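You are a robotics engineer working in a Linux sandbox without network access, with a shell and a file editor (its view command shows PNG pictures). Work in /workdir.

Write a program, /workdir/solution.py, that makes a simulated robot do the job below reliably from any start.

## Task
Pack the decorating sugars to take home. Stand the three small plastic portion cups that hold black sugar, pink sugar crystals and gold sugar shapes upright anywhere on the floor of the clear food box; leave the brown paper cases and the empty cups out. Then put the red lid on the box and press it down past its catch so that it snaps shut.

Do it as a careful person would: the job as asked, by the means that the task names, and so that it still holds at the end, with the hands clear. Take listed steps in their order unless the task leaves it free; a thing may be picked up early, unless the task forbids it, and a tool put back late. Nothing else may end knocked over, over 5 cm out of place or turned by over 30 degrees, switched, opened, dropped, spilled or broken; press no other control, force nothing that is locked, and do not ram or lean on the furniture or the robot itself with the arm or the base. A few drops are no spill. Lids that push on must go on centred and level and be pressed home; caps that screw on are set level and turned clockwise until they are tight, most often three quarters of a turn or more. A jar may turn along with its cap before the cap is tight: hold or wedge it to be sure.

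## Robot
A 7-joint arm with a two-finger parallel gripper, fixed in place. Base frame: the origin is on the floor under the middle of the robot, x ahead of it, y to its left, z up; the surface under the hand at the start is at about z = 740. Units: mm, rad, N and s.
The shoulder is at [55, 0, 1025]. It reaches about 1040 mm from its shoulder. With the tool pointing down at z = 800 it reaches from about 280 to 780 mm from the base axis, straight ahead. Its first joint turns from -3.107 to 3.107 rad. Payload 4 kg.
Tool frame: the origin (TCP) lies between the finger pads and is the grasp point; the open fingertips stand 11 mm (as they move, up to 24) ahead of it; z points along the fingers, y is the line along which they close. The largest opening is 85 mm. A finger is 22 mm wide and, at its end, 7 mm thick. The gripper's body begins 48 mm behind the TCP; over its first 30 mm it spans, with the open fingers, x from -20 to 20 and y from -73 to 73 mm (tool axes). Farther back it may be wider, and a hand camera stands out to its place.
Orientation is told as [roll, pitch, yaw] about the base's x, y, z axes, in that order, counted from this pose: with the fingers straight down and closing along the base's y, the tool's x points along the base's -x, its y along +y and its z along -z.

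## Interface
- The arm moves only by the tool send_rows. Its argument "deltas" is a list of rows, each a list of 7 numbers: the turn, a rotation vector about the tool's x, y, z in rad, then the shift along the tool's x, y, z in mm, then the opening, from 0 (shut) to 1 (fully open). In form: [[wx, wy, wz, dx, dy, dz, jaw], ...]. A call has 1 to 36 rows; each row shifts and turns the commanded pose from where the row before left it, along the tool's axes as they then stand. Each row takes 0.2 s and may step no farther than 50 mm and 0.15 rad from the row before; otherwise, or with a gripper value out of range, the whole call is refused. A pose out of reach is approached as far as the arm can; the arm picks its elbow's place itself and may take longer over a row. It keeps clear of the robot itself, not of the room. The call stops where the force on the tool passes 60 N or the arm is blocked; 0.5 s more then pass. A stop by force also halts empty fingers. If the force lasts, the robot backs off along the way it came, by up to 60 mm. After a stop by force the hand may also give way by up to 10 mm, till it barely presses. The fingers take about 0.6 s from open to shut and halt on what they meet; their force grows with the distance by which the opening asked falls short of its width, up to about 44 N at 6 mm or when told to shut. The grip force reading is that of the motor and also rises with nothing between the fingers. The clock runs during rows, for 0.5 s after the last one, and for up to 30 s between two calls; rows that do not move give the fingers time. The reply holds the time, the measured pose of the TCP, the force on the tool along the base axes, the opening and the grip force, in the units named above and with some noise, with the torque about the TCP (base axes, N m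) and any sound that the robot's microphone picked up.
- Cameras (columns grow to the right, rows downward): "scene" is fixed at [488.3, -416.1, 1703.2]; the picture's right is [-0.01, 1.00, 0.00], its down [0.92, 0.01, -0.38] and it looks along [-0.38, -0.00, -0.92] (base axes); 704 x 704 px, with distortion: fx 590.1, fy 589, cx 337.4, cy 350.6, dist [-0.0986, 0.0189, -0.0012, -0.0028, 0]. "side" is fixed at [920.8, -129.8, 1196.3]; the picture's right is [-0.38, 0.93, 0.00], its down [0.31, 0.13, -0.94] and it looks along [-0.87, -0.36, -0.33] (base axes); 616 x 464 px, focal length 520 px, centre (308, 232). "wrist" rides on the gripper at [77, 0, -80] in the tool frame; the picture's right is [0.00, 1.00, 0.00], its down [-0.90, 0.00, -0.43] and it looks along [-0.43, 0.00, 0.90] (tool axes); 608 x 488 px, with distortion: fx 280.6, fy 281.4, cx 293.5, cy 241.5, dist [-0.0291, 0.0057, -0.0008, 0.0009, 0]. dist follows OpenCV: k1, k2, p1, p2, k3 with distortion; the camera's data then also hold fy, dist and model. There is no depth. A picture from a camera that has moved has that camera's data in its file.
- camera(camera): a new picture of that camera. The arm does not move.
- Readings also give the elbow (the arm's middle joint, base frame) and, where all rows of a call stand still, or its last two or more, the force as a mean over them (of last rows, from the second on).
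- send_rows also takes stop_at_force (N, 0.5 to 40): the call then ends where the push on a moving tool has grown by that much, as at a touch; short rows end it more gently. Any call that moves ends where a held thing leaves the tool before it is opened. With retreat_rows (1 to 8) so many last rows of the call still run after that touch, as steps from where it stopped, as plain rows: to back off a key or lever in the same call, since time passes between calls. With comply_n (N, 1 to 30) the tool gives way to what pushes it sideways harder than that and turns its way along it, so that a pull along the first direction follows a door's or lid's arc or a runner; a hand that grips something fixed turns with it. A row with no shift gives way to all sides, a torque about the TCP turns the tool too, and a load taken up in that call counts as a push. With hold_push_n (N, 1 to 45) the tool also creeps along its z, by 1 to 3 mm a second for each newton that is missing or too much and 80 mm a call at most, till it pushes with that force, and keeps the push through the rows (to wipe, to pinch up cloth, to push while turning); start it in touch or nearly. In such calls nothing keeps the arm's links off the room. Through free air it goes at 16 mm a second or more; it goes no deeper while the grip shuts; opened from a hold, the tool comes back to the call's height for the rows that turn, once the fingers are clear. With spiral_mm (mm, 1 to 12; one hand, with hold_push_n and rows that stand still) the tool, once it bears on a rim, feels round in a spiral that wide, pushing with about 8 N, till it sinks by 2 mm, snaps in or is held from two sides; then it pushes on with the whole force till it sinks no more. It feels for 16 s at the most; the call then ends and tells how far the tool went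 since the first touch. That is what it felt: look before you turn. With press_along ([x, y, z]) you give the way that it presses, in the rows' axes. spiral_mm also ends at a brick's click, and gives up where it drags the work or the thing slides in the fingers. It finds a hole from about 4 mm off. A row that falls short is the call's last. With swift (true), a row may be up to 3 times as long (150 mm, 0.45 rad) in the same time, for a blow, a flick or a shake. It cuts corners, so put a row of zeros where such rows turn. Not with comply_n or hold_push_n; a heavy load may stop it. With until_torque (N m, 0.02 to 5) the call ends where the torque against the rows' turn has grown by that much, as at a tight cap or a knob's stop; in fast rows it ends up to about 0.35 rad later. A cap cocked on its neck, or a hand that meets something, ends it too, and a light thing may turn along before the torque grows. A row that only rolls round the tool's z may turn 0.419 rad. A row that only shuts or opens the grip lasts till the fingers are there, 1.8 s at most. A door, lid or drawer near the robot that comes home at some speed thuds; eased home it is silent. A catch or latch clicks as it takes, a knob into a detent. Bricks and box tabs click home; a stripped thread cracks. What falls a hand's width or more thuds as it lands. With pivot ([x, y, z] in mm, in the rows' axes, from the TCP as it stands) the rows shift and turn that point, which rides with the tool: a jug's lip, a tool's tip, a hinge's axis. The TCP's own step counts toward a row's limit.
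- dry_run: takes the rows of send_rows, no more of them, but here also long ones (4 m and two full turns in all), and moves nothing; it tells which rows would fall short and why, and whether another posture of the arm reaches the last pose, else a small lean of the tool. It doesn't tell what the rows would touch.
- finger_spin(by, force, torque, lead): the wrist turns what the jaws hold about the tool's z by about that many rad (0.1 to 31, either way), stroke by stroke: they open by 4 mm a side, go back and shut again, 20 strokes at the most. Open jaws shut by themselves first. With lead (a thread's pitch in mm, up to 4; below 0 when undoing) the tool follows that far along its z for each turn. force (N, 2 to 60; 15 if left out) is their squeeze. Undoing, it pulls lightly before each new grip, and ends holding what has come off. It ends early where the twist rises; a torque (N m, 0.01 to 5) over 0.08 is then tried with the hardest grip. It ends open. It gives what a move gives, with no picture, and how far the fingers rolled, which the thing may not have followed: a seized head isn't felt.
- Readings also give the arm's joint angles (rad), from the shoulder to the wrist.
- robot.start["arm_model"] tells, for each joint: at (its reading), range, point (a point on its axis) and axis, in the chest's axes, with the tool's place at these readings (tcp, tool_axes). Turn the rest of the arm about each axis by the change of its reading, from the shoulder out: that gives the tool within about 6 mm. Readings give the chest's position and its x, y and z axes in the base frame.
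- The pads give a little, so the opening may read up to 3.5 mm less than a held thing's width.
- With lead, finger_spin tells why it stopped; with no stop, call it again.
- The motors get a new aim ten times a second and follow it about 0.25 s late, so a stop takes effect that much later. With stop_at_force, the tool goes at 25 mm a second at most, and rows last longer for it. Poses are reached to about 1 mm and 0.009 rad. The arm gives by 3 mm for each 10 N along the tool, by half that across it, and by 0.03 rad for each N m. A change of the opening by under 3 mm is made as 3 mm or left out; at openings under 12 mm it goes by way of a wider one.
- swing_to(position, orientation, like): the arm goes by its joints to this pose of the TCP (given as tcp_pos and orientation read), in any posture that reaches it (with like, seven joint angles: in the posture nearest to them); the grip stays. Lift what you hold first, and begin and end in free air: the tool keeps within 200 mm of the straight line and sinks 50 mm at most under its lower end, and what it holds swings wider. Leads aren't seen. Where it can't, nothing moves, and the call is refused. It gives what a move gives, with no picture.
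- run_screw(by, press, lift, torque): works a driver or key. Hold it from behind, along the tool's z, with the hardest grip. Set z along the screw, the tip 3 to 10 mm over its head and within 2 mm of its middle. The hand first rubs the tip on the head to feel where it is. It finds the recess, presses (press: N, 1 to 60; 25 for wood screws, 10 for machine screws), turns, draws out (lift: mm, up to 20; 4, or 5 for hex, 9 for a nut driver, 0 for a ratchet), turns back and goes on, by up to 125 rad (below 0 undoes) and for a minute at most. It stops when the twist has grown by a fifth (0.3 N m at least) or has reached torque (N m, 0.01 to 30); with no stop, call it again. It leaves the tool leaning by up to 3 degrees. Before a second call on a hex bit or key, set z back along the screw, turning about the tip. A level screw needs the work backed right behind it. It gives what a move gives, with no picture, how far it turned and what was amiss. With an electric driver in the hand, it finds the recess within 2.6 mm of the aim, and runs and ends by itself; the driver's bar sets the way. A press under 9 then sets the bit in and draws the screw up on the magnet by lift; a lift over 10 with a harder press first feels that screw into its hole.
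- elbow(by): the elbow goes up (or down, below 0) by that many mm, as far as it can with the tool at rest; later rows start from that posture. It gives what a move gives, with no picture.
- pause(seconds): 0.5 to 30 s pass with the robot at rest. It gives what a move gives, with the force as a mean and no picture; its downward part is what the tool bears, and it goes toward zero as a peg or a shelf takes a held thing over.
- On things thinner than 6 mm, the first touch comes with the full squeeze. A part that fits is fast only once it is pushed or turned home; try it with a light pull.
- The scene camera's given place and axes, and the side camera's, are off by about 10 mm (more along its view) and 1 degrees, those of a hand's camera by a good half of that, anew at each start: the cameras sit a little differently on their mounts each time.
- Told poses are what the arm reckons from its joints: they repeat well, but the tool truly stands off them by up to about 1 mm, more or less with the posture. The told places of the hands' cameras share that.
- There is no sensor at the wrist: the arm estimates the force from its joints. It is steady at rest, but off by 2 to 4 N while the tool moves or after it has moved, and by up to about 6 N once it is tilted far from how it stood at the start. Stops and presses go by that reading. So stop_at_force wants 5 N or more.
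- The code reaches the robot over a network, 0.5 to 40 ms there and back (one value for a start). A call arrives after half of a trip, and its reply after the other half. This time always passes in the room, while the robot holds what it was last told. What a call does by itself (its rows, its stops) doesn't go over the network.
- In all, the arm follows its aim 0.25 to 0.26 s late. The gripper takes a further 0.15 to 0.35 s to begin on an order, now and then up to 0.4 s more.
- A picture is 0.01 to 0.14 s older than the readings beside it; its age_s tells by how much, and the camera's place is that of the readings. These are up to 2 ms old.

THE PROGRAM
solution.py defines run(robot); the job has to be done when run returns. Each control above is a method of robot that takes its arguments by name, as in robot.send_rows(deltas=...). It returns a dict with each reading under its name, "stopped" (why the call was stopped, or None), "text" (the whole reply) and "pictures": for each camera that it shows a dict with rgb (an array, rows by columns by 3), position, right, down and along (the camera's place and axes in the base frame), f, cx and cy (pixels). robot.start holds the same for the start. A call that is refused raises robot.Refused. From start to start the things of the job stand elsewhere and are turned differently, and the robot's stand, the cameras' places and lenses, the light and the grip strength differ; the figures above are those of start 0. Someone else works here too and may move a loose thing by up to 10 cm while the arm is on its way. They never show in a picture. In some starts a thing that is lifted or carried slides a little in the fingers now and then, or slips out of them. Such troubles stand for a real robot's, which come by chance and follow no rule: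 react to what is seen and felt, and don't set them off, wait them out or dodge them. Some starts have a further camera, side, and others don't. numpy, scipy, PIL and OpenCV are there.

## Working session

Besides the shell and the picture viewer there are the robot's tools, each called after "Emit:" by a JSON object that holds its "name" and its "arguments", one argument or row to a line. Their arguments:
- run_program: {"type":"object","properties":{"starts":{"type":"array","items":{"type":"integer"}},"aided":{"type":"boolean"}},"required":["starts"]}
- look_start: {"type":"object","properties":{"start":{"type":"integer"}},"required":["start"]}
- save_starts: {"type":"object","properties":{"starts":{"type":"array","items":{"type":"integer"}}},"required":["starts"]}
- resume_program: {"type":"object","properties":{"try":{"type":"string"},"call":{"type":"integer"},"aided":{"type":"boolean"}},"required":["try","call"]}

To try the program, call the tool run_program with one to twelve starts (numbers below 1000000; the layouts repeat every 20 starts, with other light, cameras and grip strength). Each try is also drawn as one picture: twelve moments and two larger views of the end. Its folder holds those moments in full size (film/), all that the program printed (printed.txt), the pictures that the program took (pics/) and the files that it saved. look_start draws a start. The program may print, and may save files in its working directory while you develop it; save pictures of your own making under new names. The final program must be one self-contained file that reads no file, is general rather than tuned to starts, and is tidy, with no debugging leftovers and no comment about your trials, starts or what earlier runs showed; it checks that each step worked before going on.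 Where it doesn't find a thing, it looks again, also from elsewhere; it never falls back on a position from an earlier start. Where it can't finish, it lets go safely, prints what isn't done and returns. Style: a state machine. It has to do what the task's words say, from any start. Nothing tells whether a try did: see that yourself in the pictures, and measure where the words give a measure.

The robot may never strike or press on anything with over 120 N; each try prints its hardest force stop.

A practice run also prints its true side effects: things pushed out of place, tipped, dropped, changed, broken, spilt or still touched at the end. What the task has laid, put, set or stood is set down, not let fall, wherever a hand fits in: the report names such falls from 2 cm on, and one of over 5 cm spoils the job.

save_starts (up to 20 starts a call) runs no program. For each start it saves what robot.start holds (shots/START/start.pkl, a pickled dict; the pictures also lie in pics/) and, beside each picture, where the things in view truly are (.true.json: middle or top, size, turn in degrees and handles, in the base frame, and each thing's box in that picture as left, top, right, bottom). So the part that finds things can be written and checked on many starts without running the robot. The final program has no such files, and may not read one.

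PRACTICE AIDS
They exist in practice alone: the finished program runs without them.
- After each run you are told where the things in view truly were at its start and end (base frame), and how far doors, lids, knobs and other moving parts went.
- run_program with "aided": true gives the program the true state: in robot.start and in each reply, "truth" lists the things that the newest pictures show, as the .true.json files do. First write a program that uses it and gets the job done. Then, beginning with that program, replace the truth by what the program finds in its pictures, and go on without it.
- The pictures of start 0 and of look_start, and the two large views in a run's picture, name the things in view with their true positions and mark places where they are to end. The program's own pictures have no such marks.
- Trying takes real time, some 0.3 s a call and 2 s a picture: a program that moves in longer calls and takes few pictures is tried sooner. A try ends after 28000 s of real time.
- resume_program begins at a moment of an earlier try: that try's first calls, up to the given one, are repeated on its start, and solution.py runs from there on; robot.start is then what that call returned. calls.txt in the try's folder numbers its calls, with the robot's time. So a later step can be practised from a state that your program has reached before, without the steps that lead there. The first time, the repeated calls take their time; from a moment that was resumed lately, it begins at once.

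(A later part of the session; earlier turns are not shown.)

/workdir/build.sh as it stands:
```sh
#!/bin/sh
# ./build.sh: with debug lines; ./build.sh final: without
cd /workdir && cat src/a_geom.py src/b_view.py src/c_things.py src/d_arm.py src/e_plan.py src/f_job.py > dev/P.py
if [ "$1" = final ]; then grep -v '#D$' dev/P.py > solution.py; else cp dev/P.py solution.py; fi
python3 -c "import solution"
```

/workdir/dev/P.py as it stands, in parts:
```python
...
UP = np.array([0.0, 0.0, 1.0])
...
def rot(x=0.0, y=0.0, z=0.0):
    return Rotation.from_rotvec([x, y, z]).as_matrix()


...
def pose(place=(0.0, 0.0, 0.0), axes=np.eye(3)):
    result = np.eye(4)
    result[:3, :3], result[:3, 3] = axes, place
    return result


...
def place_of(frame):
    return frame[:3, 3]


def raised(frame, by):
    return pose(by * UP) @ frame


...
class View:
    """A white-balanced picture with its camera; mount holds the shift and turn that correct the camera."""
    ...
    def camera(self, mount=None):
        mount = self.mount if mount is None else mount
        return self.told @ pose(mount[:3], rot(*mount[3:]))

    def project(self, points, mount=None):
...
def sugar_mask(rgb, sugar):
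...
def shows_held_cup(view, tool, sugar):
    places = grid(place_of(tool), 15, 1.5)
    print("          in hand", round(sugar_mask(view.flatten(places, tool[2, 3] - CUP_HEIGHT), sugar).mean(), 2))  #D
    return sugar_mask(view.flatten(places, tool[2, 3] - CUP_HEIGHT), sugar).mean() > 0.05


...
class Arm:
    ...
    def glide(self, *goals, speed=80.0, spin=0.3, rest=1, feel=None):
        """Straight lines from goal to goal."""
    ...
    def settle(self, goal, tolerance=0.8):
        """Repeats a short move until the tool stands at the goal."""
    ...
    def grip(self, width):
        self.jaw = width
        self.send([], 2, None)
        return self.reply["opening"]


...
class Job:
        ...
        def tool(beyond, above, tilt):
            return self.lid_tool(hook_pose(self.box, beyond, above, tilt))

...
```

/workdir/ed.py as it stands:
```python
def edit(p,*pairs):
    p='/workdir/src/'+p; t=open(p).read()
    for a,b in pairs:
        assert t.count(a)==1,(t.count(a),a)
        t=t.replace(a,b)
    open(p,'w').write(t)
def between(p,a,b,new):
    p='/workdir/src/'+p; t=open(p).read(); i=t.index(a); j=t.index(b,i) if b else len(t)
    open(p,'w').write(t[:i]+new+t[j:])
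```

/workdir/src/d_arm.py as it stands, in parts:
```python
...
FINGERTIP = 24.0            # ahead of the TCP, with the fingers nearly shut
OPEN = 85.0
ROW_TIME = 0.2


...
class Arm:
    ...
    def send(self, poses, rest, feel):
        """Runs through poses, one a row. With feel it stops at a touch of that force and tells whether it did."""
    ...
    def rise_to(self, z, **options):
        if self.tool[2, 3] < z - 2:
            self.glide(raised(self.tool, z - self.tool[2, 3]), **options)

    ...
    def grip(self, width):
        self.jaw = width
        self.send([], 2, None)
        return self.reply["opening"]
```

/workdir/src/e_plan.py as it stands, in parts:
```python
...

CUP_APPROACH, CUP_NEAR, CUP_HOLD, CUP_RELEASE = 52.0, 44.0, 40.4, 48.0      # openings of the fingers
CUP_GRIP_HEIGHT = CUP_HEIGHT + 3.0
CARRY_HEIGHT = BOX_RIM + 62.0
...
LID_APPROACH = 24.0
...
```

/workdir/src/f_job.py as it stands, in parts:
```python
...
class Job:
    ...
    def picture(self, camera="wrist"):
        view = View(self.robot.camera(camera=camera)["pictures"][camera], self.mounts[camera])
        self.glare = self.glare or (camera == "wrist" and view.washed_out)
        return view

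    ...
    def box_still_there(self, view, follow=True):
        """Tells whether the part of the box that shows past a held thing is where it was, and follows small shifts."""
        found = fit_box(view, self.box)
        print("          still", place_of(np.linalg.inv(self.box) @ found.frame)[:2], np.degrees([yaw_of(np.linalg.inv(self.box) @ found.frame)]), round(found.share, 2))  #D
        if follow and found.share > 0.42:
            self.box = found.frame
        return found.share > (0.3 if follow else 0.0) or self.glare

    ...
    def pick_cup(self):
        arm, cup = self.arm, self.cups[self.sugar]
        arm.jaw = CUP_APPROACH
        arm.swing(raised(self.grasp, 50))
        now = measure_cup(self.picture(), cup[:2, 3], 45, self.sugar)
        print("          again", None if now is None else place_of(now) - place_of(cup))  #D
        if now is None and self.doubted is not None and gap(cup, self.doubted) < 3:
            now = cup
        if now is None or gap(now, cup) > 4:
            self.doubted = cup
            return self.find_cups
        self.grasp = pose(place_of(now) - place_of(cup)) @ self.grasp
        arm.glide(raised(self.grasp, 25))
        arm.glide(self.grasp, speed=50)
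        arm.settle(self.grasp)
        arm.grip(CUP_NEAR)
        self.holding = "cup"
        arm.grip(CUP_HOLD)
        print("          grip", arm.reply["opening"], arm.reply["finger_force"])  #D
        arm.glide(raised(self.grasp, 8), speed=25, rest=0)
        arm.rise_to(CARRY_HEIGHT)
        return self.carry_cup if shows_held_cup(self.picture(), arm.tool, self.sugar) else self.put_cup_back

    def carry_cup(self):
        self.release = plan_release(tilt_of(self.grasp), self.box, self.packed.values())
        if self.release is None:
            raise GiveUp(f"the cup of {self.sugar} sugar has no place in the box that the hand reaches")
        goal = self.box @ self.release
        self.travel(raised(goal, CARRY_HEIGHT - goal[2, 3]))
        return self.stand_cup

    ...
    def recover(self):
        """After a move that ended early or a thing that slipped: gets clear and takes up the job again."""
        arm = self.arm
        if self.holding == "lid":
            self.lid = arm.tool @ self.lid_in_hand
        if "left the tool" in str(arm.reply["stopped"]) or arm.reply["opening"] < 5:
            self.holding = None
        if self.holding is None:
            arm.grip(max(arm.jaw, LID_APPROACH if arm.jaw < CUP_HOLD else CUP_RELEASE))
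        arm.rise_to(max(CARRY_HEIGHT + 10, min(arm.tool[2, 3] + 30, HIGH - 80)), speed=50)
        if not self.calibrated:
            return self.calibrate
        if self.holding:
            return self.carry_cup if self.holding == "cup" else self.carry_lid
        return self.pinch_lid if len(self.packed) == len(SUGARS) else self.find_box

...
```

Emit:
{"name": "resume_program", "arguments": {
  "try": "028_start7",
  "call": 58
}}

```text
start 7: the program ran to its end; ended at 82 s after 7 calls; force stops 0; side effects: none; picture: runs/029_start7/film.png
truly, at the start (base frame, mm): portion cup of black sugar middle [603.0, -155.0, 755.0], turned -104.0 degrees; box top [433.0, -93.0, 744.0], turned 174.0 degrees; portion cup of pink sugar crystals middle [775.0, -27.0, 755.0], turned 90.0 degrees; portion cup of gold sugar shapes middle [823.0, 49.0, 755.0], turned 93.0 degrees; take-home box middle [433.0, -93.0, 774.0], turned 174.0 degrees; lid middle [430.0, 190.0, 758.0], turned 90.0 degrees; teaspoon middle [430.0, 535.0, 747.0], turned -180.0 degrees; teaspoon middle [412.0, 571.0, 747.0], turned 178.0 degrees; wiping cloth middle [642.0, 188.0, 741.0], its own corners [[726.0, 98.0, 742.0], [731.0, 267.0, 742.0], [563.0, 274.0, 741.0], [558.0, 105.0, 741.0]], 100% lying open; teaspoon middle [434.0, 607.0, 747.0], turned 176.0 degrees
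truly, at the end (base frame, mm): portion cup of black sugar middle [426.0, -70.0, 759.0], turned -170.0 degrees; box top [433.0, -93.0, 744.0], turned 174.0 degrees; portion cup of pink sugar crystals middle [775.0, -29.0, 755.0], turned 89.0 degrees; portion cup of gold sugar shapes middle [823.0, 49.0, 755.0], turned 93.0 degrees; take-home box middle [433.0, -93.0, 774.0], turned 174.0 degrees; baking case of sugar pearls middle [712.0, 33.0, 755.0], turned 90.0 degrees; baking case of rainbow sprinkles middle [674.0, -47.0, 755.0], turned 90.0 degrees; yellow icing dollop middle [872.0, -6.0, 749.0]; used wooden palette middle [908.0, -63.0, 742.0], turned 90.0 degrees; pink icing dollop middle [910.0, 32.0, 749.0]; painted cake middle [918.0, -115.0, 760.0]; frog pattern card middle [705.0, -200.0, 740.0], its own corners [[775.0, -308.0, 740.0], [776.0, -92.0, 740.0], [636.0, -92.0, 740.0], [635.0, -308.0, 740.0]], 100% lying open; green icing dollop middle [953.0, 40.0, 747.0]; purple icing dollop middle [987.0, 19.0, 749.0]; orange icing dollop middle [1005.0, -12.0, 749.0]; baking case of mixed sprinkles middle [862.0, -251.0, 755.0], turned 90.0 degrees
44.1 0.1 76.0
clock: 77.3
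tcp_pos: [774.1, -28.0, 773.7]
orientation: [-0.002, 0.047, 3.107]
force: [-0.6, -2.2, 1.9]
mean force: [-0.15, -2.26, 0.41]
moment: [0.43, -0.07, 0.05]
opening: 37.4
finger_force: 14.1
joint angles: [2.841, -1.368, 2.079, 0.632, 1.051, 1.407, -0.281]
elbow: [457.0, -108.1, 1115.1]
joints allow a turn about the tool's z of: [2.967, -3.316]
chest position: [0.1, -0.1, 1024.8]
chest axes: [[1.0, 0.0, 0.0001], [0.0, 1.0, 0.0], [-0.0001, 0.0, 1.0]]
78.3 39.9 0.2 None None
79.3 39.9 0.1 None None
80.4 39.9 0.0 None None
80.9 39.9 0.0 stopped in row 1: the held thing left the tool; the commanded pose is now the measured one None
81.6 39.9 0.1 None None
82.3 39.9 0.1 None None
```

```bash
cd /workdir && cat > solution.py <<'E'
def run(robot):
    def show(r): print(r['clock'],r['opening'],r['finger_force'],r['stopped'],r.get('heard'))
    show(robot.send_rows(deltas=[[0,0,0,0,0,0,41.0/85]]))
    for k in range(2): show(robot.pause(seconds=0.5))
    for w in (41.0,41.0,41.0,41.0,40.8,40.8,40.8,40.8,40.6,40.6,40.6,40.6):
        robot.send_rows(deltas=[[0,0,0,0,0,0,50/85]])
        robot.send_rows(deltas=[[0,0,0,0,0,0,44.2/85]])
        print(w,end=': ');show(robot.send_rows(deltas=[[0,0,0,0,0,0,w/85]]))
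E
```

```text
(no output)
```

Emit:
{"name": "resume_program", "arguments": {
  "try": "028_start7",
  "call": 58
}}

```text
start 7: the program ran to its end; ended at 120 s after 39 calls; force stops 0; side effects: none; picture: runs/030_start7/film.png
truly, at the start (base frame, mm): portion cup of black sugar middle [603.0, -155.0, 755.0], turned -104.0 degrees; box top [433.0, -93.0, 744.0], turned 174.0 degrees; portion cup of pink sugar crystals middle [775.0, -27.0, 755.0], turned 90.0 degrees; portion cup of gold sugar shapes middle [823.0, 49.0, 755.0], turned 93.0 degrees; take-home box middle [433.0, -93.0, 774.0], turned 174.0 degrees; lid middle [430.0, 190.0, 758.0], turned 90.0 degrees; teaspoon middle [430.0, 535.0, 747.0], turned -180.0 degrees; teaspoon middle [412.0, 571.0, 747.0], turned 178.0 degrees; wiping cloth middle [642.0, 188.0, 741.0], its own corners [[726.0, 98.0, 742.0], [731.0, 267.0, 742.0], [563.0, 274.0, 741.0], [558.0, 105.0, 741.0]], 100% lying open; teaspoon middle [434.0, 607.0, 747.0], turned 176.0 degrees
truly, at the end (base frame, mm): portion cup of black sugar middle [426.0, -70.0, 759.0], turned -170.0 degrees; box top [433.0, -93.0, 744.0], turned 174.0 degrees; portion cup of pink sugar crystals middle [775.0, -29.0, 755.0], turned 89.0 degrees; portion cup of gold sugar shapes middle [823.0, 49.0, 755.0], turned 93.0 degrees; take-home box middle [433.0, -93.0, 774.0], turned 174.0 degrees; baking case of sugar pearls middle [712.0, 33.0, 755.0], turned 90.0 degrees; baking case of rainbow sprinkles middle [674.0, -47.0, 755.0], turned 90.0 degrees; yellow icing dollop middle [872.0, -6.0, 749.0]; used wooden palette middle [908.0, -63.0, 742.0], turned 90.0 degrees; pink icing dollop middle [910.0, 32.0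, 749.0]; painted cake middle [918.0, -115.0, 760.0]; frog pattern card middle [705.0, -200.0, 740.0], its own corners [[775.0, -308.0, 740.0], [776.0, -92.0, 740.0], [636.0, -92.0, 740.0], [635.0, -308.0, 740.0]], 100% lying open; green icing dollop middle [953.0, 40.0, 747.0]; purple icing dollop middle [987.0, 19.0, 749.0]; orange icing dollop middle [1005.0, -12.0, 749.0]; baking case of mixed sprinkles middle [862.0, -251.0, 755.0], turned 90.0 degrees
77.3 41.6 1.3 None None
78.3 41.6 0.8 None None
79.3 41.6 0.7 None None
41.0: 82.7 41.6 0.5 None None
41.0: 86.2 41.6 1.4 None None
41.0: 89.7 41.6 0.1 None None
41.0: 93.0 42.0 0.9 None None
40.8: 96.5 41.6 1.3 None None
40.8: 100.0 41.6 0.2 None None
40.8: 103.5 41.6 1.4 None None
40.8: 107.0 41.6 0.5 None None
40.6: 110.3 41.3 1.6 None None
40.6: 113.8 37.1 12.2 None None
40.6: 116.9 41.3 0.0 None None
40.6: 120.4 41.3 0.0 None None
```

```bash
cd /workdir && cat > dev/e17.py <<'E'
def run(robot):
    arm=Arm(robot); home=arm.tool.copy()
    def cen():
        v=View(robot.camera(camera='wrist')['pictures']['wrist'],np.zeros(6))
        px=v.project(place_of(arm.tool)-25*UP).astype(int)
        r=v.rgb[px[1]-40:px[1]+25,px[0]-25:px[0]+25]
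        return r
    def shift(a,b):
        a=a.mean(2);b=b.mean(2)
        return round(float(np.abs(cv2.GaussianBlur(a-b,(5,5),0)).mean()),3)
    for w in (43.0,42.6,42.3,42.0,41.7,41.4,41.1):
        arm.grip(47); arm.grip(w); o=(arm.reply['opening'],arm.reply['finger_force'])
        a=cen()
        try:
            arm.glide(raised(home,6),speed=25); b=cen(); s='' 
            arm.glide(raised(home,0),speed=25)
        except Stopped as e: s=str(e)[:50]; b=a*0; arm.glide(home)
        print(w,o,shift(a,b),s)
E
./build.sh; (sed '/^def run(robot)/,$d' dev/P.py; cat dev/e17.py) > solution.py; grep -n "" runs/028_start9/calls.txt | sed -n 88,104p
```

```text
88:88 111.8 s send_rows
89:89 113.2 s send_rows
90:90 114.1 s send_rows
91:91 116.0 s send_rows
92:92 116.1 s camera
93:93 119.9 s send_rows
94:94 120.8 s send_rows
95:95 120.8 s camera
96:96 122.0 s send_rows
97:97 122.0 s camera
98:98 123.4 s send_rows
99:99 123.5 s camera
100:100 125.1 s send_rows
101:101 126.2 s send_rows
102:102 127.5 s send_rows
103:103 128.6 s send_rows
104:104 130.2 s send_rows
```

Emit:
{"name": "resume_program", "arguments": {
  "try": "028_start7",
  "call": 58
}}

```text
start 7: the program ran to its end; ended at 111 s after 42 calls; force stops 0; side effects: cup pink is still touched; picture: runs/031_start7/film.png
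truly, at the start (base frame, mm): portion cup of black sugar middle [603.0, -155.0, 755.0], turned -104.0 degrees; box top [433.0, -93.0, 744.0], turned 174.0 degrees; portion cup of pink sugar crystals middle [775.0, -27.0, 755.0], turned 90.0 degrees; portion cup of gold sugar shapes middle [823.0, 49.0, 755.0], turned 93.0 degrees; take-home box middle [433.0, -93.0, 774.0], turned 174.0 degrees; lid middle [430.0, 190.0, 758.0], turned 90.0 degrees; teaspoon middle [430.0, 535.0, 747.0], turned -180.0 degrees; teaspoon middle [412.0, 571.0, 747.0], turned 178.0 degrees; wiping cloth middle [642.0, 188.0, 741.0], its own corners [[726.0, 98.0, 742.0], [731.0, 267.0, 742.0], [563.0, 274.0, 741.0], [558.0, 105.0, 741.0]], 100% lying open; teaspoon middle [434.0, 607.0, 747.0], turned 176.0 degrees
truly, at the end (base frame, mm): portion cup of black sugar middle [426.0, -70.0, 759.0], turned -170.0 degrees; box top [433.0, -93.0, 744.0], turned 174.0 degrees; portion cup of pink sugar crystals middle [775.0, -29.0, 755.0], turned 89.0 degrees; portion cup of gold sugar shapes middle [823.0, 49.0, 755.0], turned 93.0 degrees; take-home box middle [433.0, -93.0, 774.0], turned 174.0 degrees; baking case of sugar pearls middle [712.0, 33.0, 755.0], turned 90.0 degrees; baking case of rainbow sprinkles middle [674.0, -47.0, 755.0], turned 90.0 degrees; yellow icing dollop middle [872.0, -6.0, 749.0]; used wooden palette middle [908.0, -63.0, 742.0], turned 90.0 degrees; pink icing dollop middle [910.0, 32.0, 749.0]; painted cake middle [918.0, -115.0, 760.0]; frog pattern card middle [705.0, -200.0, 740.0], its own corners [[775.0, -308.0, 740.0], [776.0, -92.0, 740.0], [636.0, -92.0, 740.0], [635.0, -308.0, 740.0]], 100% lying open; green icing dollop middle [953.0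, 40.0, 747.0]; purple icing dollop middle [987.0, 19.0, 749.0]; orange icing dollop middle [1005.0, -12.0, 749.0]; baking case of mixed sprinkles middle [862.0, -251.0, 755.0], turned 90.0 degrees
43.0 (42.7, 0.0) 0.072 
42.6 (42.7, 0.1) 0.07 
42.3 (42.0, 0.0) 0.068 
42.0 (42.0, 0.1) 0.086 
41.7 (42.0, 0.1) 0.075 
41.4 (41.6, 1.4) 0.056 
41.1 (42.0, 0.9) 0.051
```

```bash
cd /workdir && cat > dev/e18.py <<'E'
def run(robot):
    arm=Arm(robot); home0=arm.tool.copy()
    def cen():
        v=View(robot.camera(camera='wrist')['pictures']['wrist'],np.zeros(6))
        px=v.project(place_of(arm.tool)-25*UP).astype(int)
        r=v.rgb[px[1]-70:px[1]+25,px[0]-35:px[0]+35]
        m=sugar_mask(r,SUGAR)
        return np.nonzero(m)[0].mean() if m.any() else np.nan
    for deg in ANGLES:
        home=home0@pose(axes=rot(z=np.radians(deg)))
        arm.grip(50); arm.glide(home); arm.settle(home); out=[]; a=None
        for w in ASKS:
            arm.grip(46); arm.grip(w); o=f"{arm.reply['opening']}/{arm.reply['finger_force']}"
            if a is None: a=cen()
            try:
                arm.glide(raised(home,8),speed=40); b=cen(); o+=f" {b-a:+.0f}"
                arm.glide(home,speed=40)
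            except Stopped as e: o+=' L'; arm.glide(home)
            out.append(o)
        print(deg,' | '.join(out))
    arm.grip(50)
E
(sed '/^def run(robot)/,$d' dev/P.py; echo "SUGAR='gold';ANGLES=range(0,36,5);ASKS=(42.2,41.9,41.6,41.3,41.0)"; cat dev/e18.py) > solution.py
```

```text
(no output)
```

Emit:
{"name": "resume_program", "arguments": {
  "try": "028_start12",
  "call": 89
}}

```text
start 12: the program ran to its end; ended at 318 s after 229 calls; force stops 0; side effects: none; picture: runs/032_start12/film.png
truly, at the start (base frame, mm): portion cup of black sugar middle [148.0, -644.0, 755.0], turned -149.0 degrees; box top [112.0, -484.0, 744.0], turned 140.0 degrees; portion cup of pink sugar crystals middle [387.0, -709.0, 755.0], turned 45.0 degrees; portion cup of gold sugar shapes middle [344.0, -540.0, 755.0], turned 122.0 degrees; take-home box middle [112.0, -484.0, 774.0], turned 140.0 degrees; lid middle [297.0, -311.0, 758.0], turned 45.0 degrees; table sponge middle [51.0, -779.0, 756.0]; baking case of rainbow sprinkles middle [301.0, -651.0, 755.0], turned 45.0 degrees
truly, at the end (base frame, mm): portion cup of black sugar middle [119.0, -457.0, 759.0], turned 178.0 degrees; box top [112.0, -484.0, 744.0], turned 140.0 degrees; portion cup of pink sugar crystals middle [88.0, -498.0, 759.0], turned -20.0 degrees; portion cup of gold sugar shapes middle [343.0, -541.0, 755.0], turned 99.0 degrees; take-home box middle [112.0, -484.0, 774.0], turned 140.0 degrees; baking case of sugar pearls middle [385.0, -622.0, 755.0], turned 45.0 degrees; baking case of rainbow sprinkles middle [301.0, -651.0, 755.0], turned 45.0 degrees; wiping cloth middle [445.0, -463.0, 741.0], its own corners [[441.0, -586.0, 742.0],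 [564.0, -470.0, 742.0], [450.0, -346.0, 741.0], [327.0, -461.0, 741.0]], 100% lying open; lid middle [297.0, -311.0, 758.0], turned 45.0 degrees; yellow icing dollop middle [471.0, -763.0, 749.0]; frog pattern card middle [216.0, -782.0, 740.0], its own corners [[188.0, -907.0, 740.0], [341.0, -755.0, 740.0], [243.0, -656.0, 740.0], [90.0, -808.0, 740.0]], 100% lying open; pink icing dollop middle [525.0, -763.0, 749.0]; used wooden palette middle [456.0, -828.0, 742.0], turned 45.0 degrees; flat paint brush middle [620.0, -685.0, 744.0], turned 147.0 degrees; paper towel middle [635.0, -676.0, 740.0], its own corners [[685.0, -794.0, 740.0], [764.0, -678.0, 740.0], [586.0, -558.0, 740.0], [507.0, -674.0, 740.0]], 100% lying open; green icing dollop middle [561.0, -787.0, 747.0]
0 42.0/0.3 +0 | 42.0/0.0 +1 | 42.0/0.0 -1 | 41.7/2.0 -1 | 41.7/0.6 +0
5 42.3/0.0 -10 | 42.3/0.1 -10 | 41.7/0.3 +2 | 41.7/0.2 -6 | 41.7/0.0 -8
10 42.3/0.1 -12 | 42.3/0.1 -12 | 41.7/0.0 -12 | 41.7/0.0 -11 | 41.7/0.1 -10
15 42.3/0.1 -8 | 41.7/0.1 +0 | 41.7/0.0 -7 | 41.7/0.0 -9 | 41.7/0.0 -8
20 42.3/0.1 -11 | 41.7/0.1 -10 | 41.7/0.1 -12 | 41.7/0.0 -11 | 40.9/0.9 +1
25 42.8/0.0 -12 | 41.7/0.1 -11 | 41.7/0.1 -11 | 41.7/0.1 -12 | 40.9/0.4 -3
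30 42.0/0.0 -10 | 42.0/0.0 -11 | 42.0/0.1 -10 | 42.0/0.1 -11 | 40.9/0.1 -5
35 42.0/0.0 -13 | 42.0/0.0 -11 | 42.0/0.1 -8 | 41.2/0.6 -2 | 41.2/0.0 -2
```

```bash
cd /workdir && cat > solution.py <<'E'
import numpy as np
def run(robot):
    def g(w,n=1):
        r=robot.send_rows(deltas=[[0,0,0,0,0,0,float(w)/85]]*n); return r
    for start,n in ((46,1),(46,2),(52,1),(None,1)):
        out=[]
        for w in np.arange(42.4,39.9,-0.1):
            g(start or w+3.3,n); r=g(w,n); out.append(f"{w:.1f}:{r['opening']}")
        print(start,n,*out)
    print([ (g(46)['opening'],g(41.0)['opening']) for k in range(12)])
E
```

```text
(no output)
```

Emit:
{"name": "resume_program", "arguments": {
  "try": "028_start12",
  "call": 2
}}

```text
start 12: the program ran to its end; ended at 262 s after 224 calls; force stops 0; side effects: none; picture: runs/033_start12/film.png
truly, at the start (base frame, mm): portion cup of black sugar middle [148.0, -644.0, 755.0], turned -149.0 degrees; box top [112.0, -484.0, 744.0], turned 140.0 degrees; portion cup of pink sugar crystals middle [387.0, -709.0, 755.0], turned 45.0 degrees; portion cup of gold sugar shapes middle [344.0, -540.0, 755.0], turned 122.0 degrees; take-home box middle [112.0, -484.0, 774.0], turned 140.0 degrees; lid middle [297.0, -311.0, 758.0], turned 45.0 degrees; table sponge middle [51.0, -779.0, 756.0]; baking case of rainbow sprinkles middle [301.0, -651.0, 755.0], turned 45.0 degrees
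truly, at the end (base frame, mm): portion cup of black sugar middle [148.0, -644.0, 755.0], turned -149.0 degrees; box top [112.0, -484.0, 744.0], turned 140.0 degrees; portion cup of pink sugar crystals middle [387.0, -709.0, 755.0], turned 45.0 degrees; portion cup of gold sugar shapes middle [344.0, -540.0, 755.0], turned 122.0 degrees; take-home box middle [112.0, -484.0, 774.0], turned 140.0 degrees; lid middle [297.0, -311.0, 758.0], turned 45.0 degrees; table sponge middle [51.0, -779.0, 756.0]
46 1 42.4:42.0 42.3:42.0 42.2:42.0 42.1:42.0 42.0:42.0 41.9:42.0 41.8:42.0 41.7:42.0 41.6:42.0 41.5:41.2 41.4:41.2 41.3:41.2 41.2:41.2 41.1:41.2 41.0:41.2 40.9:41.2 40.8:41.2 40.7:41.2 40.6:41.2 40.5:40.0 40.4:40.0 40.3:40.0 40.2:40.0 40.1:40.0 40.0:40.0
46 2 42.4:42.0 42.3:42.0 42.2:42.0 42.1:42.0 42.0:42.0 41.9:42.0 41.8:42.0 41.7:42.0 41.6:42.0 41.5:41.2 41.4:41.2 41.3:41.2 41.2:41.2 41.1:41.2 41.0:41.2 40.9:41.2 40.8:41.2 40.7:41.2 40.6:41.2 40.5:40.0 40.4:40.0 40.3:40.0 40.2:40.0 40.1:40.0 40.0:40.0
52 1 42.4:42.0 42.3:42.0 42.2:42.0 42.1:42.0 42.0:42.0 41.9:42.0 41.8:42.0 41.7:42.0 41.6:42.0 41.5:41.2 41.4:41.2 41.3:41.2 41.2:41.2 41.1:41.2 41.0:41.2 40.9:41.2 40.8:41.2 40.7:41.2 40.6:41.2 40.5:40.0 40.4:40.0 40.3:40.0 40.2:40.0 40.1:40.0 40.0:40.0
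None 1 42.4:42.0 42.3:42.0 42.2:42.0 42.1:42.0 42.0:42.0 41.9:42.0 41.8:42.0 41.7:42.0 41.6:42.0 41.5:41.2 41.4:41.2 41.3:41.2 41.2:41.2 41.1:41.2 41.0:41.2 40.9:41.2 40.8:41.2 40.7:41.2 40.6:41.2 40.5:40.0 40.4:40.0 40.3:40.0 40.2:40.0 40.1:40.0 40.0:40.0
[(45.9, 41.2), (45.9, 41.2), (45.9, 41.2), (45.9, 41.2), (45.9, 41.2), (45.9, 41.2), (45.9, 41.2), (45.9, 41.2), (45.9, 41.2), (45.9, 41.2), (45.9, 41.2), (45.9, 41.2)]
```

```bash
cd /workdir && cat > dev/e19.py <<'E'
def run(robot):
    arm=Arm(robot); home0=arm.tool.copy()
    def cen():
        v=View(robot.camera(camera='wrist')['pictures']['wrist'],np.zeros(6))
        px=v.project(place_of(arm.tool)-25*UP).astype(int)
        r=v.rgb[px[1]-70:px[1]+25,px[0]-35:px[0]+35]
        m=sugar_mask(r,SUGAR)
        return np.nonzero(m)[0].mean() if m.any() else np.nan
    def o(): return f"{arm.reply['opening']}/{arm.reply['finger_force']}"
    for deg in ANGLES:
        home=home0@pose(axes=rot(z=np.radians(deg)))
        arm.grip(50); arm.glide(home); arm.settle(home); out=[]
        ask=41.6
        while ask>39.5:
            near=arm.grip(ask+4); ask=near-4; arm.grip(ask); out.append(f"T{ask:.1f} "+o())
            if arm.reply['finger_force']>=0.9: break
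            ask=arm.reply['opening']-1
        a=cen(); out.append('|')
        try:
            arm.glide(raised(home,8),speed=40); out.append(o())
            for k in range(3):
                arm.glide(*[raised(home,8)@pose([x,y,0]) for x,y in ((6,0),(-6,0),(0,6),(0,-6),(0,0))]*5,speed=70); out.append(o())
            out.append(f"{cen()-a:+.0f}")
            arm.glide(home,speed=40)
        except Stopped as e: out.append('LEFT'); arm.glide(home)
        print(deg,*out)
    arm.grip(50)
E
(sed '/^def run(robot)/,$d' dev/P.py; echo "SUGAR='gold';ANGLES=(0,0,3,6,9,12,15,20,25,30,40,50)"; cat dev/e19.py) > solution.py
```

```text
(no output)
```

Emit:
{"name": "resume_program", "arguments": {
  "try": "028_start12",
  "call": 89
}}

```text
start 12: the program ran to its end; ended at 441 s after 169 calls; force stops 0; side effects: none; picture: runs/034_start12/film.png
truly, at the start (base frame, mm): portion cup of black sugar middle [148.0, -644.0, 755.0], turned -149.0 degrees; box top [112.0, -484.0, 744.0], turned 140.0 degrees; portion cup of pink sugar crystals middle [387.0, -709.0, 755.0], turned 45.0 degrees; portion cup of gold sugar shapes middle [344.0, -540.0, 755.0], turned 122.0 degrees; take-home box middle [112.0, -484.0, 774.0], turned 140.0 degrees; lid middle [297.0, -311.0, 758.0], turned 45.0 degrees; table sponge middle [51.0, -779.0, 756.0]; baking case of rainbow sprinkles middle [301.0, -651.0, 755.0], turned 45.0 degrees
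truly, at the end (base frame, mm): portion cup of black sugar middle [119.0, -457.0, 759.0], turned 178.0 degrees; box top [112.0, -484.0, 744.0], turned 140.0 degrees; portion cup of pink sugar crystals middle [88.0, -498.0, 759.0], turned -20.0 degrees; portion cup of gold sugar shapes middle [344.0, -539.0, 755.0], turned 122.0 degrees; take-home box middle [112.0, -484.0, 774.0], turned 140.0 degrees; baking case of sugar pearls middle [385.0, -622.0, 755.0], turned 45.0 degrees; baking case of rainbow sprinkles middle [301.0, -651.0, 755.0], turned 45.0 degrees; wiping cloth middle [445.0, -463.0, 741.0], its own corners [[441.0, -586.0, 742.0], [564.0, -470.0, 742.0], [450.0, -346.0, 741.0], [327.0, -461.0, 741.0]], 100% lying open; lid middle [297.0, -311.0, 758.0], turned 45.0 degrees; yellow icing dollop middle [471.0, -763.0, 749.0]; frog pattern card middle [216.0, -782.0, 740.0], its own corners [[188.0, -907.0, 740.0], [341.0, -755.0, 740.0], [243.0, -656.0, 740.0], [90.0, -808.0, 740.0]], 100% lying open; pink icing dollop middle [525.0, -763.0, 749.0]; used wooden palette middle [456.0, -828.0, 742.0], turned 45.0 degrees; flat paint brush middle [620.0, -685.0, 744.0], turned 147.0 degrees; paper towel middle [635.0, -676.0, 740.0], its own corners [[685.0, -794.0, 740.0], [764.0, -678.0, 740.0], [586.0, -558.0, 740.0], [507.0, -674.0, 740.0]], 100% lying open; green icing dollop middle [561.0, -787.0, 747.0]
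0 T41.9 42.0/0.3 T40.8 41.7/1.7 | 41.7/1.3 41.7/1.6 41.7/1.3 41.7/0.9 -0
0 T41.1 41.7/0.8 T40.5 41.2/1.6 | 41.2/1.8 41.2/1.4 41.2/1.6 41.2/1.7 -0
3 T41.9 42.0/0.1 T40.8 41.2/1.0 | 41.2/1.4 41.2/0.9 41.2/0.9 41.2/0.5 -0
6 T41.1 41.7/0.7 T40.5 40.9/1.6 | 40.9/0.7 40.9/1.2 40.9/1.2 40.9/1.5 -1
9 T41.6 41.7/0.1 T40.8 41.2/0.1 T40.0 40.3/1.9 | 40.3/0.9 40.3/1.2 40.3/0.9 40.3/1.5 +1
12 T41.1 41.2/0.0 T40.5 40.9/0.8 T39.7 40.3/1.7 | 40.3/2.0 40.3/1.9 40.3/1.8 40.3/1.7 -1
15 T41.9 42.0/0.0 T40.8 41.2/0.7 T40.0 40.9/1.5 | 40.9/1.7 40.9/1.2 40.9/1.2 40.9/1.9 -1
20 T41.6 42.0/0.7 T40.8 41.2/0.9 | 41.2/1.4 41.2/0.9 41.2/1.3 41.2/0.8 -0
25 T41.9 42.0/0.3 T41.1 41.7/1.3 | 41.7/1.2 41.7/1.1 41.7/1.4 41.7/0.7 -1
30 T41.1 41.7/0.6 T40.5 41.2/1.4 | 41.2/1.7 41.2/1.2 41.2/1.3 41.2/1.3 -0
40 T41.9 42.0/0.0 T40.8 41.2/0.7 T40.0 40.9/0.5 T40.5 40.9/1.1 | 40.9/0.7 40.9/1.2 40.9/1.4 40.9/1.0 -0
50 T41.6 42.0/1.3 | 42.0/1.2 42.0/0.3 42.0/0.5 42.0/0.4 -1
```

```bash
cd /workdir && cat > a.py <<'E'
from ed import *
edit('d_arm.py',('''        self.send([], 2, None)
        return self.reply["opening"]
''','''        self.send([], 2, None)
        return self.reply["opening"]

    def squeeze(self):
        """The grip force, as a mean over a few readings."""
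        forces = [self.reply["finger_force"]]
        for _ in range(3):
            self.send([], 1, None)
            forces.append(self.reply["finger_force"])
        return np.mean(forces)

    def grip_lightly(self, widest, narrowest):
        """Closes a millimetre at a time, each time from a wider opening, and tells whether it came to hold a thing."""
        width = widest
        while width > narrowest:
            self.grip(width + 4)
            reached = self.grip(width)
            force = self.squeeze()
            print("          grip", round(width, 1), reached, round(force, 2))  #D
            if force > LIGHT_GRIP:
                return True
            width = reached - 1
        return False
'''),('''OPEN = 85.0
''','''OPEN = 85.0
LIGHT_GRIP = 0.65
'''))
edit('e_plan.py',('CUP_APPROACH, CUP_NEAR, CUP_HOLD, CUP_RELEASE = 52.0, 44.0, 40.4, 48.0      # openings of the fingers\n',
'''CUP_APPROACH, CUP_RELEASE = 52.0, 48.0                                      # openings of the fingers
CUP_WIDEST, CUP_NARROWEST = 41.5, 38.0                                      # a hard grip would crack the cup
'''))
between('f_job.py','        arm.grip(CUP_NEAR)\n','    def carry_cup','''        if not arm.grip_lightly(CUP_WIDEST, CUP_NARROWEST):
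            return self.recover
        self.holding = "cup"
        arm.glide(raised(self.grasp, 8), speed=25, rest=0)
        arm.rise_to(CARRY_HEIGHT)
        if shows_held_cup(self.picture(), arm.tool, self.sugar):
            return self.carry_cup
        if arm.squeeze() > LIGHT_GRIP / 2:
            return self.put_cup_back
        self.holding = None
        return self.find_cups

''')
edit('f_job.py',('LID_APPROACH if arm.jaw < CUP_HOLD else CUP_RELEASE','LID_APPROACH if arm.jaw <= LID_APPROACH else CUP_RELEASE'))
E
cat ed.py; python a.py && ./build.sh && grep -n -A22 "arm.settle(self.grasp)" solution.py
```

```text
def edit(p,*pairs):
    p='/workdir/src/'+p; t=open(p).read()
    for a,b in pairs:
        assert t.count(a)==1,(t.count(a),a)
        t=t.replace(a,b)
    open(p,'w').write(t)
def between(p,a,b,new):
    p='/workdir/src/'+p; t=open(p).read(); i=t.index(a); j=t.index(b,i) if b else len(t)
    open(p,'w').write(t[:i]+new+t[j:])
1019:        arm.settle(self.grasp)
1020-        if not arm.grip_lightly(CUP_WIDEST, CUP_NARROWEST):
1021-            return self.recover
1022-        self.holding = "cup"
1023-        arm.glide(raised(self.grasp, 8), speed=25, rest=0)
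1024-        arm.rise_to(CARRY_HEIGHT)
1025-        if shows_held_cup(self.picture(), arm.tool, self.sugar):
1026-            return self.carry_cup
1027-        if arm.squeeze() > LIGHT_GRIP / 2:
1028-            return self.put_cup_back
1029-        self.holding = None
1030-        return self.find_cups
1031-
1032-    def carry_cup(self):
1033-        self.release = plan_release(tilt_of(self.grasp), self.box, self.packed.values())
1034-        if self.release is None:
1035-            raise GiveUp(f"the cup of {self.sugar} sugar has no place in the box that the hand reaches")
1036-        goal = self.box @ self.release
1037-        self.travel(raised(goal, CARRY_HEIGHT - goal[2, 3]))
1038-        return self.stand_cup
1039-
1040-    def set_cup_down(self, goal):
1041-        arm = self.arm
```

```bash
cd /workdir && python - <<'E'
from ed import *
edit('f_job.py',('(0.3 if follow else 0.0)','(0.3 if follow else 0.15)'))
E
./build.sh
```

```text
(no output)
```

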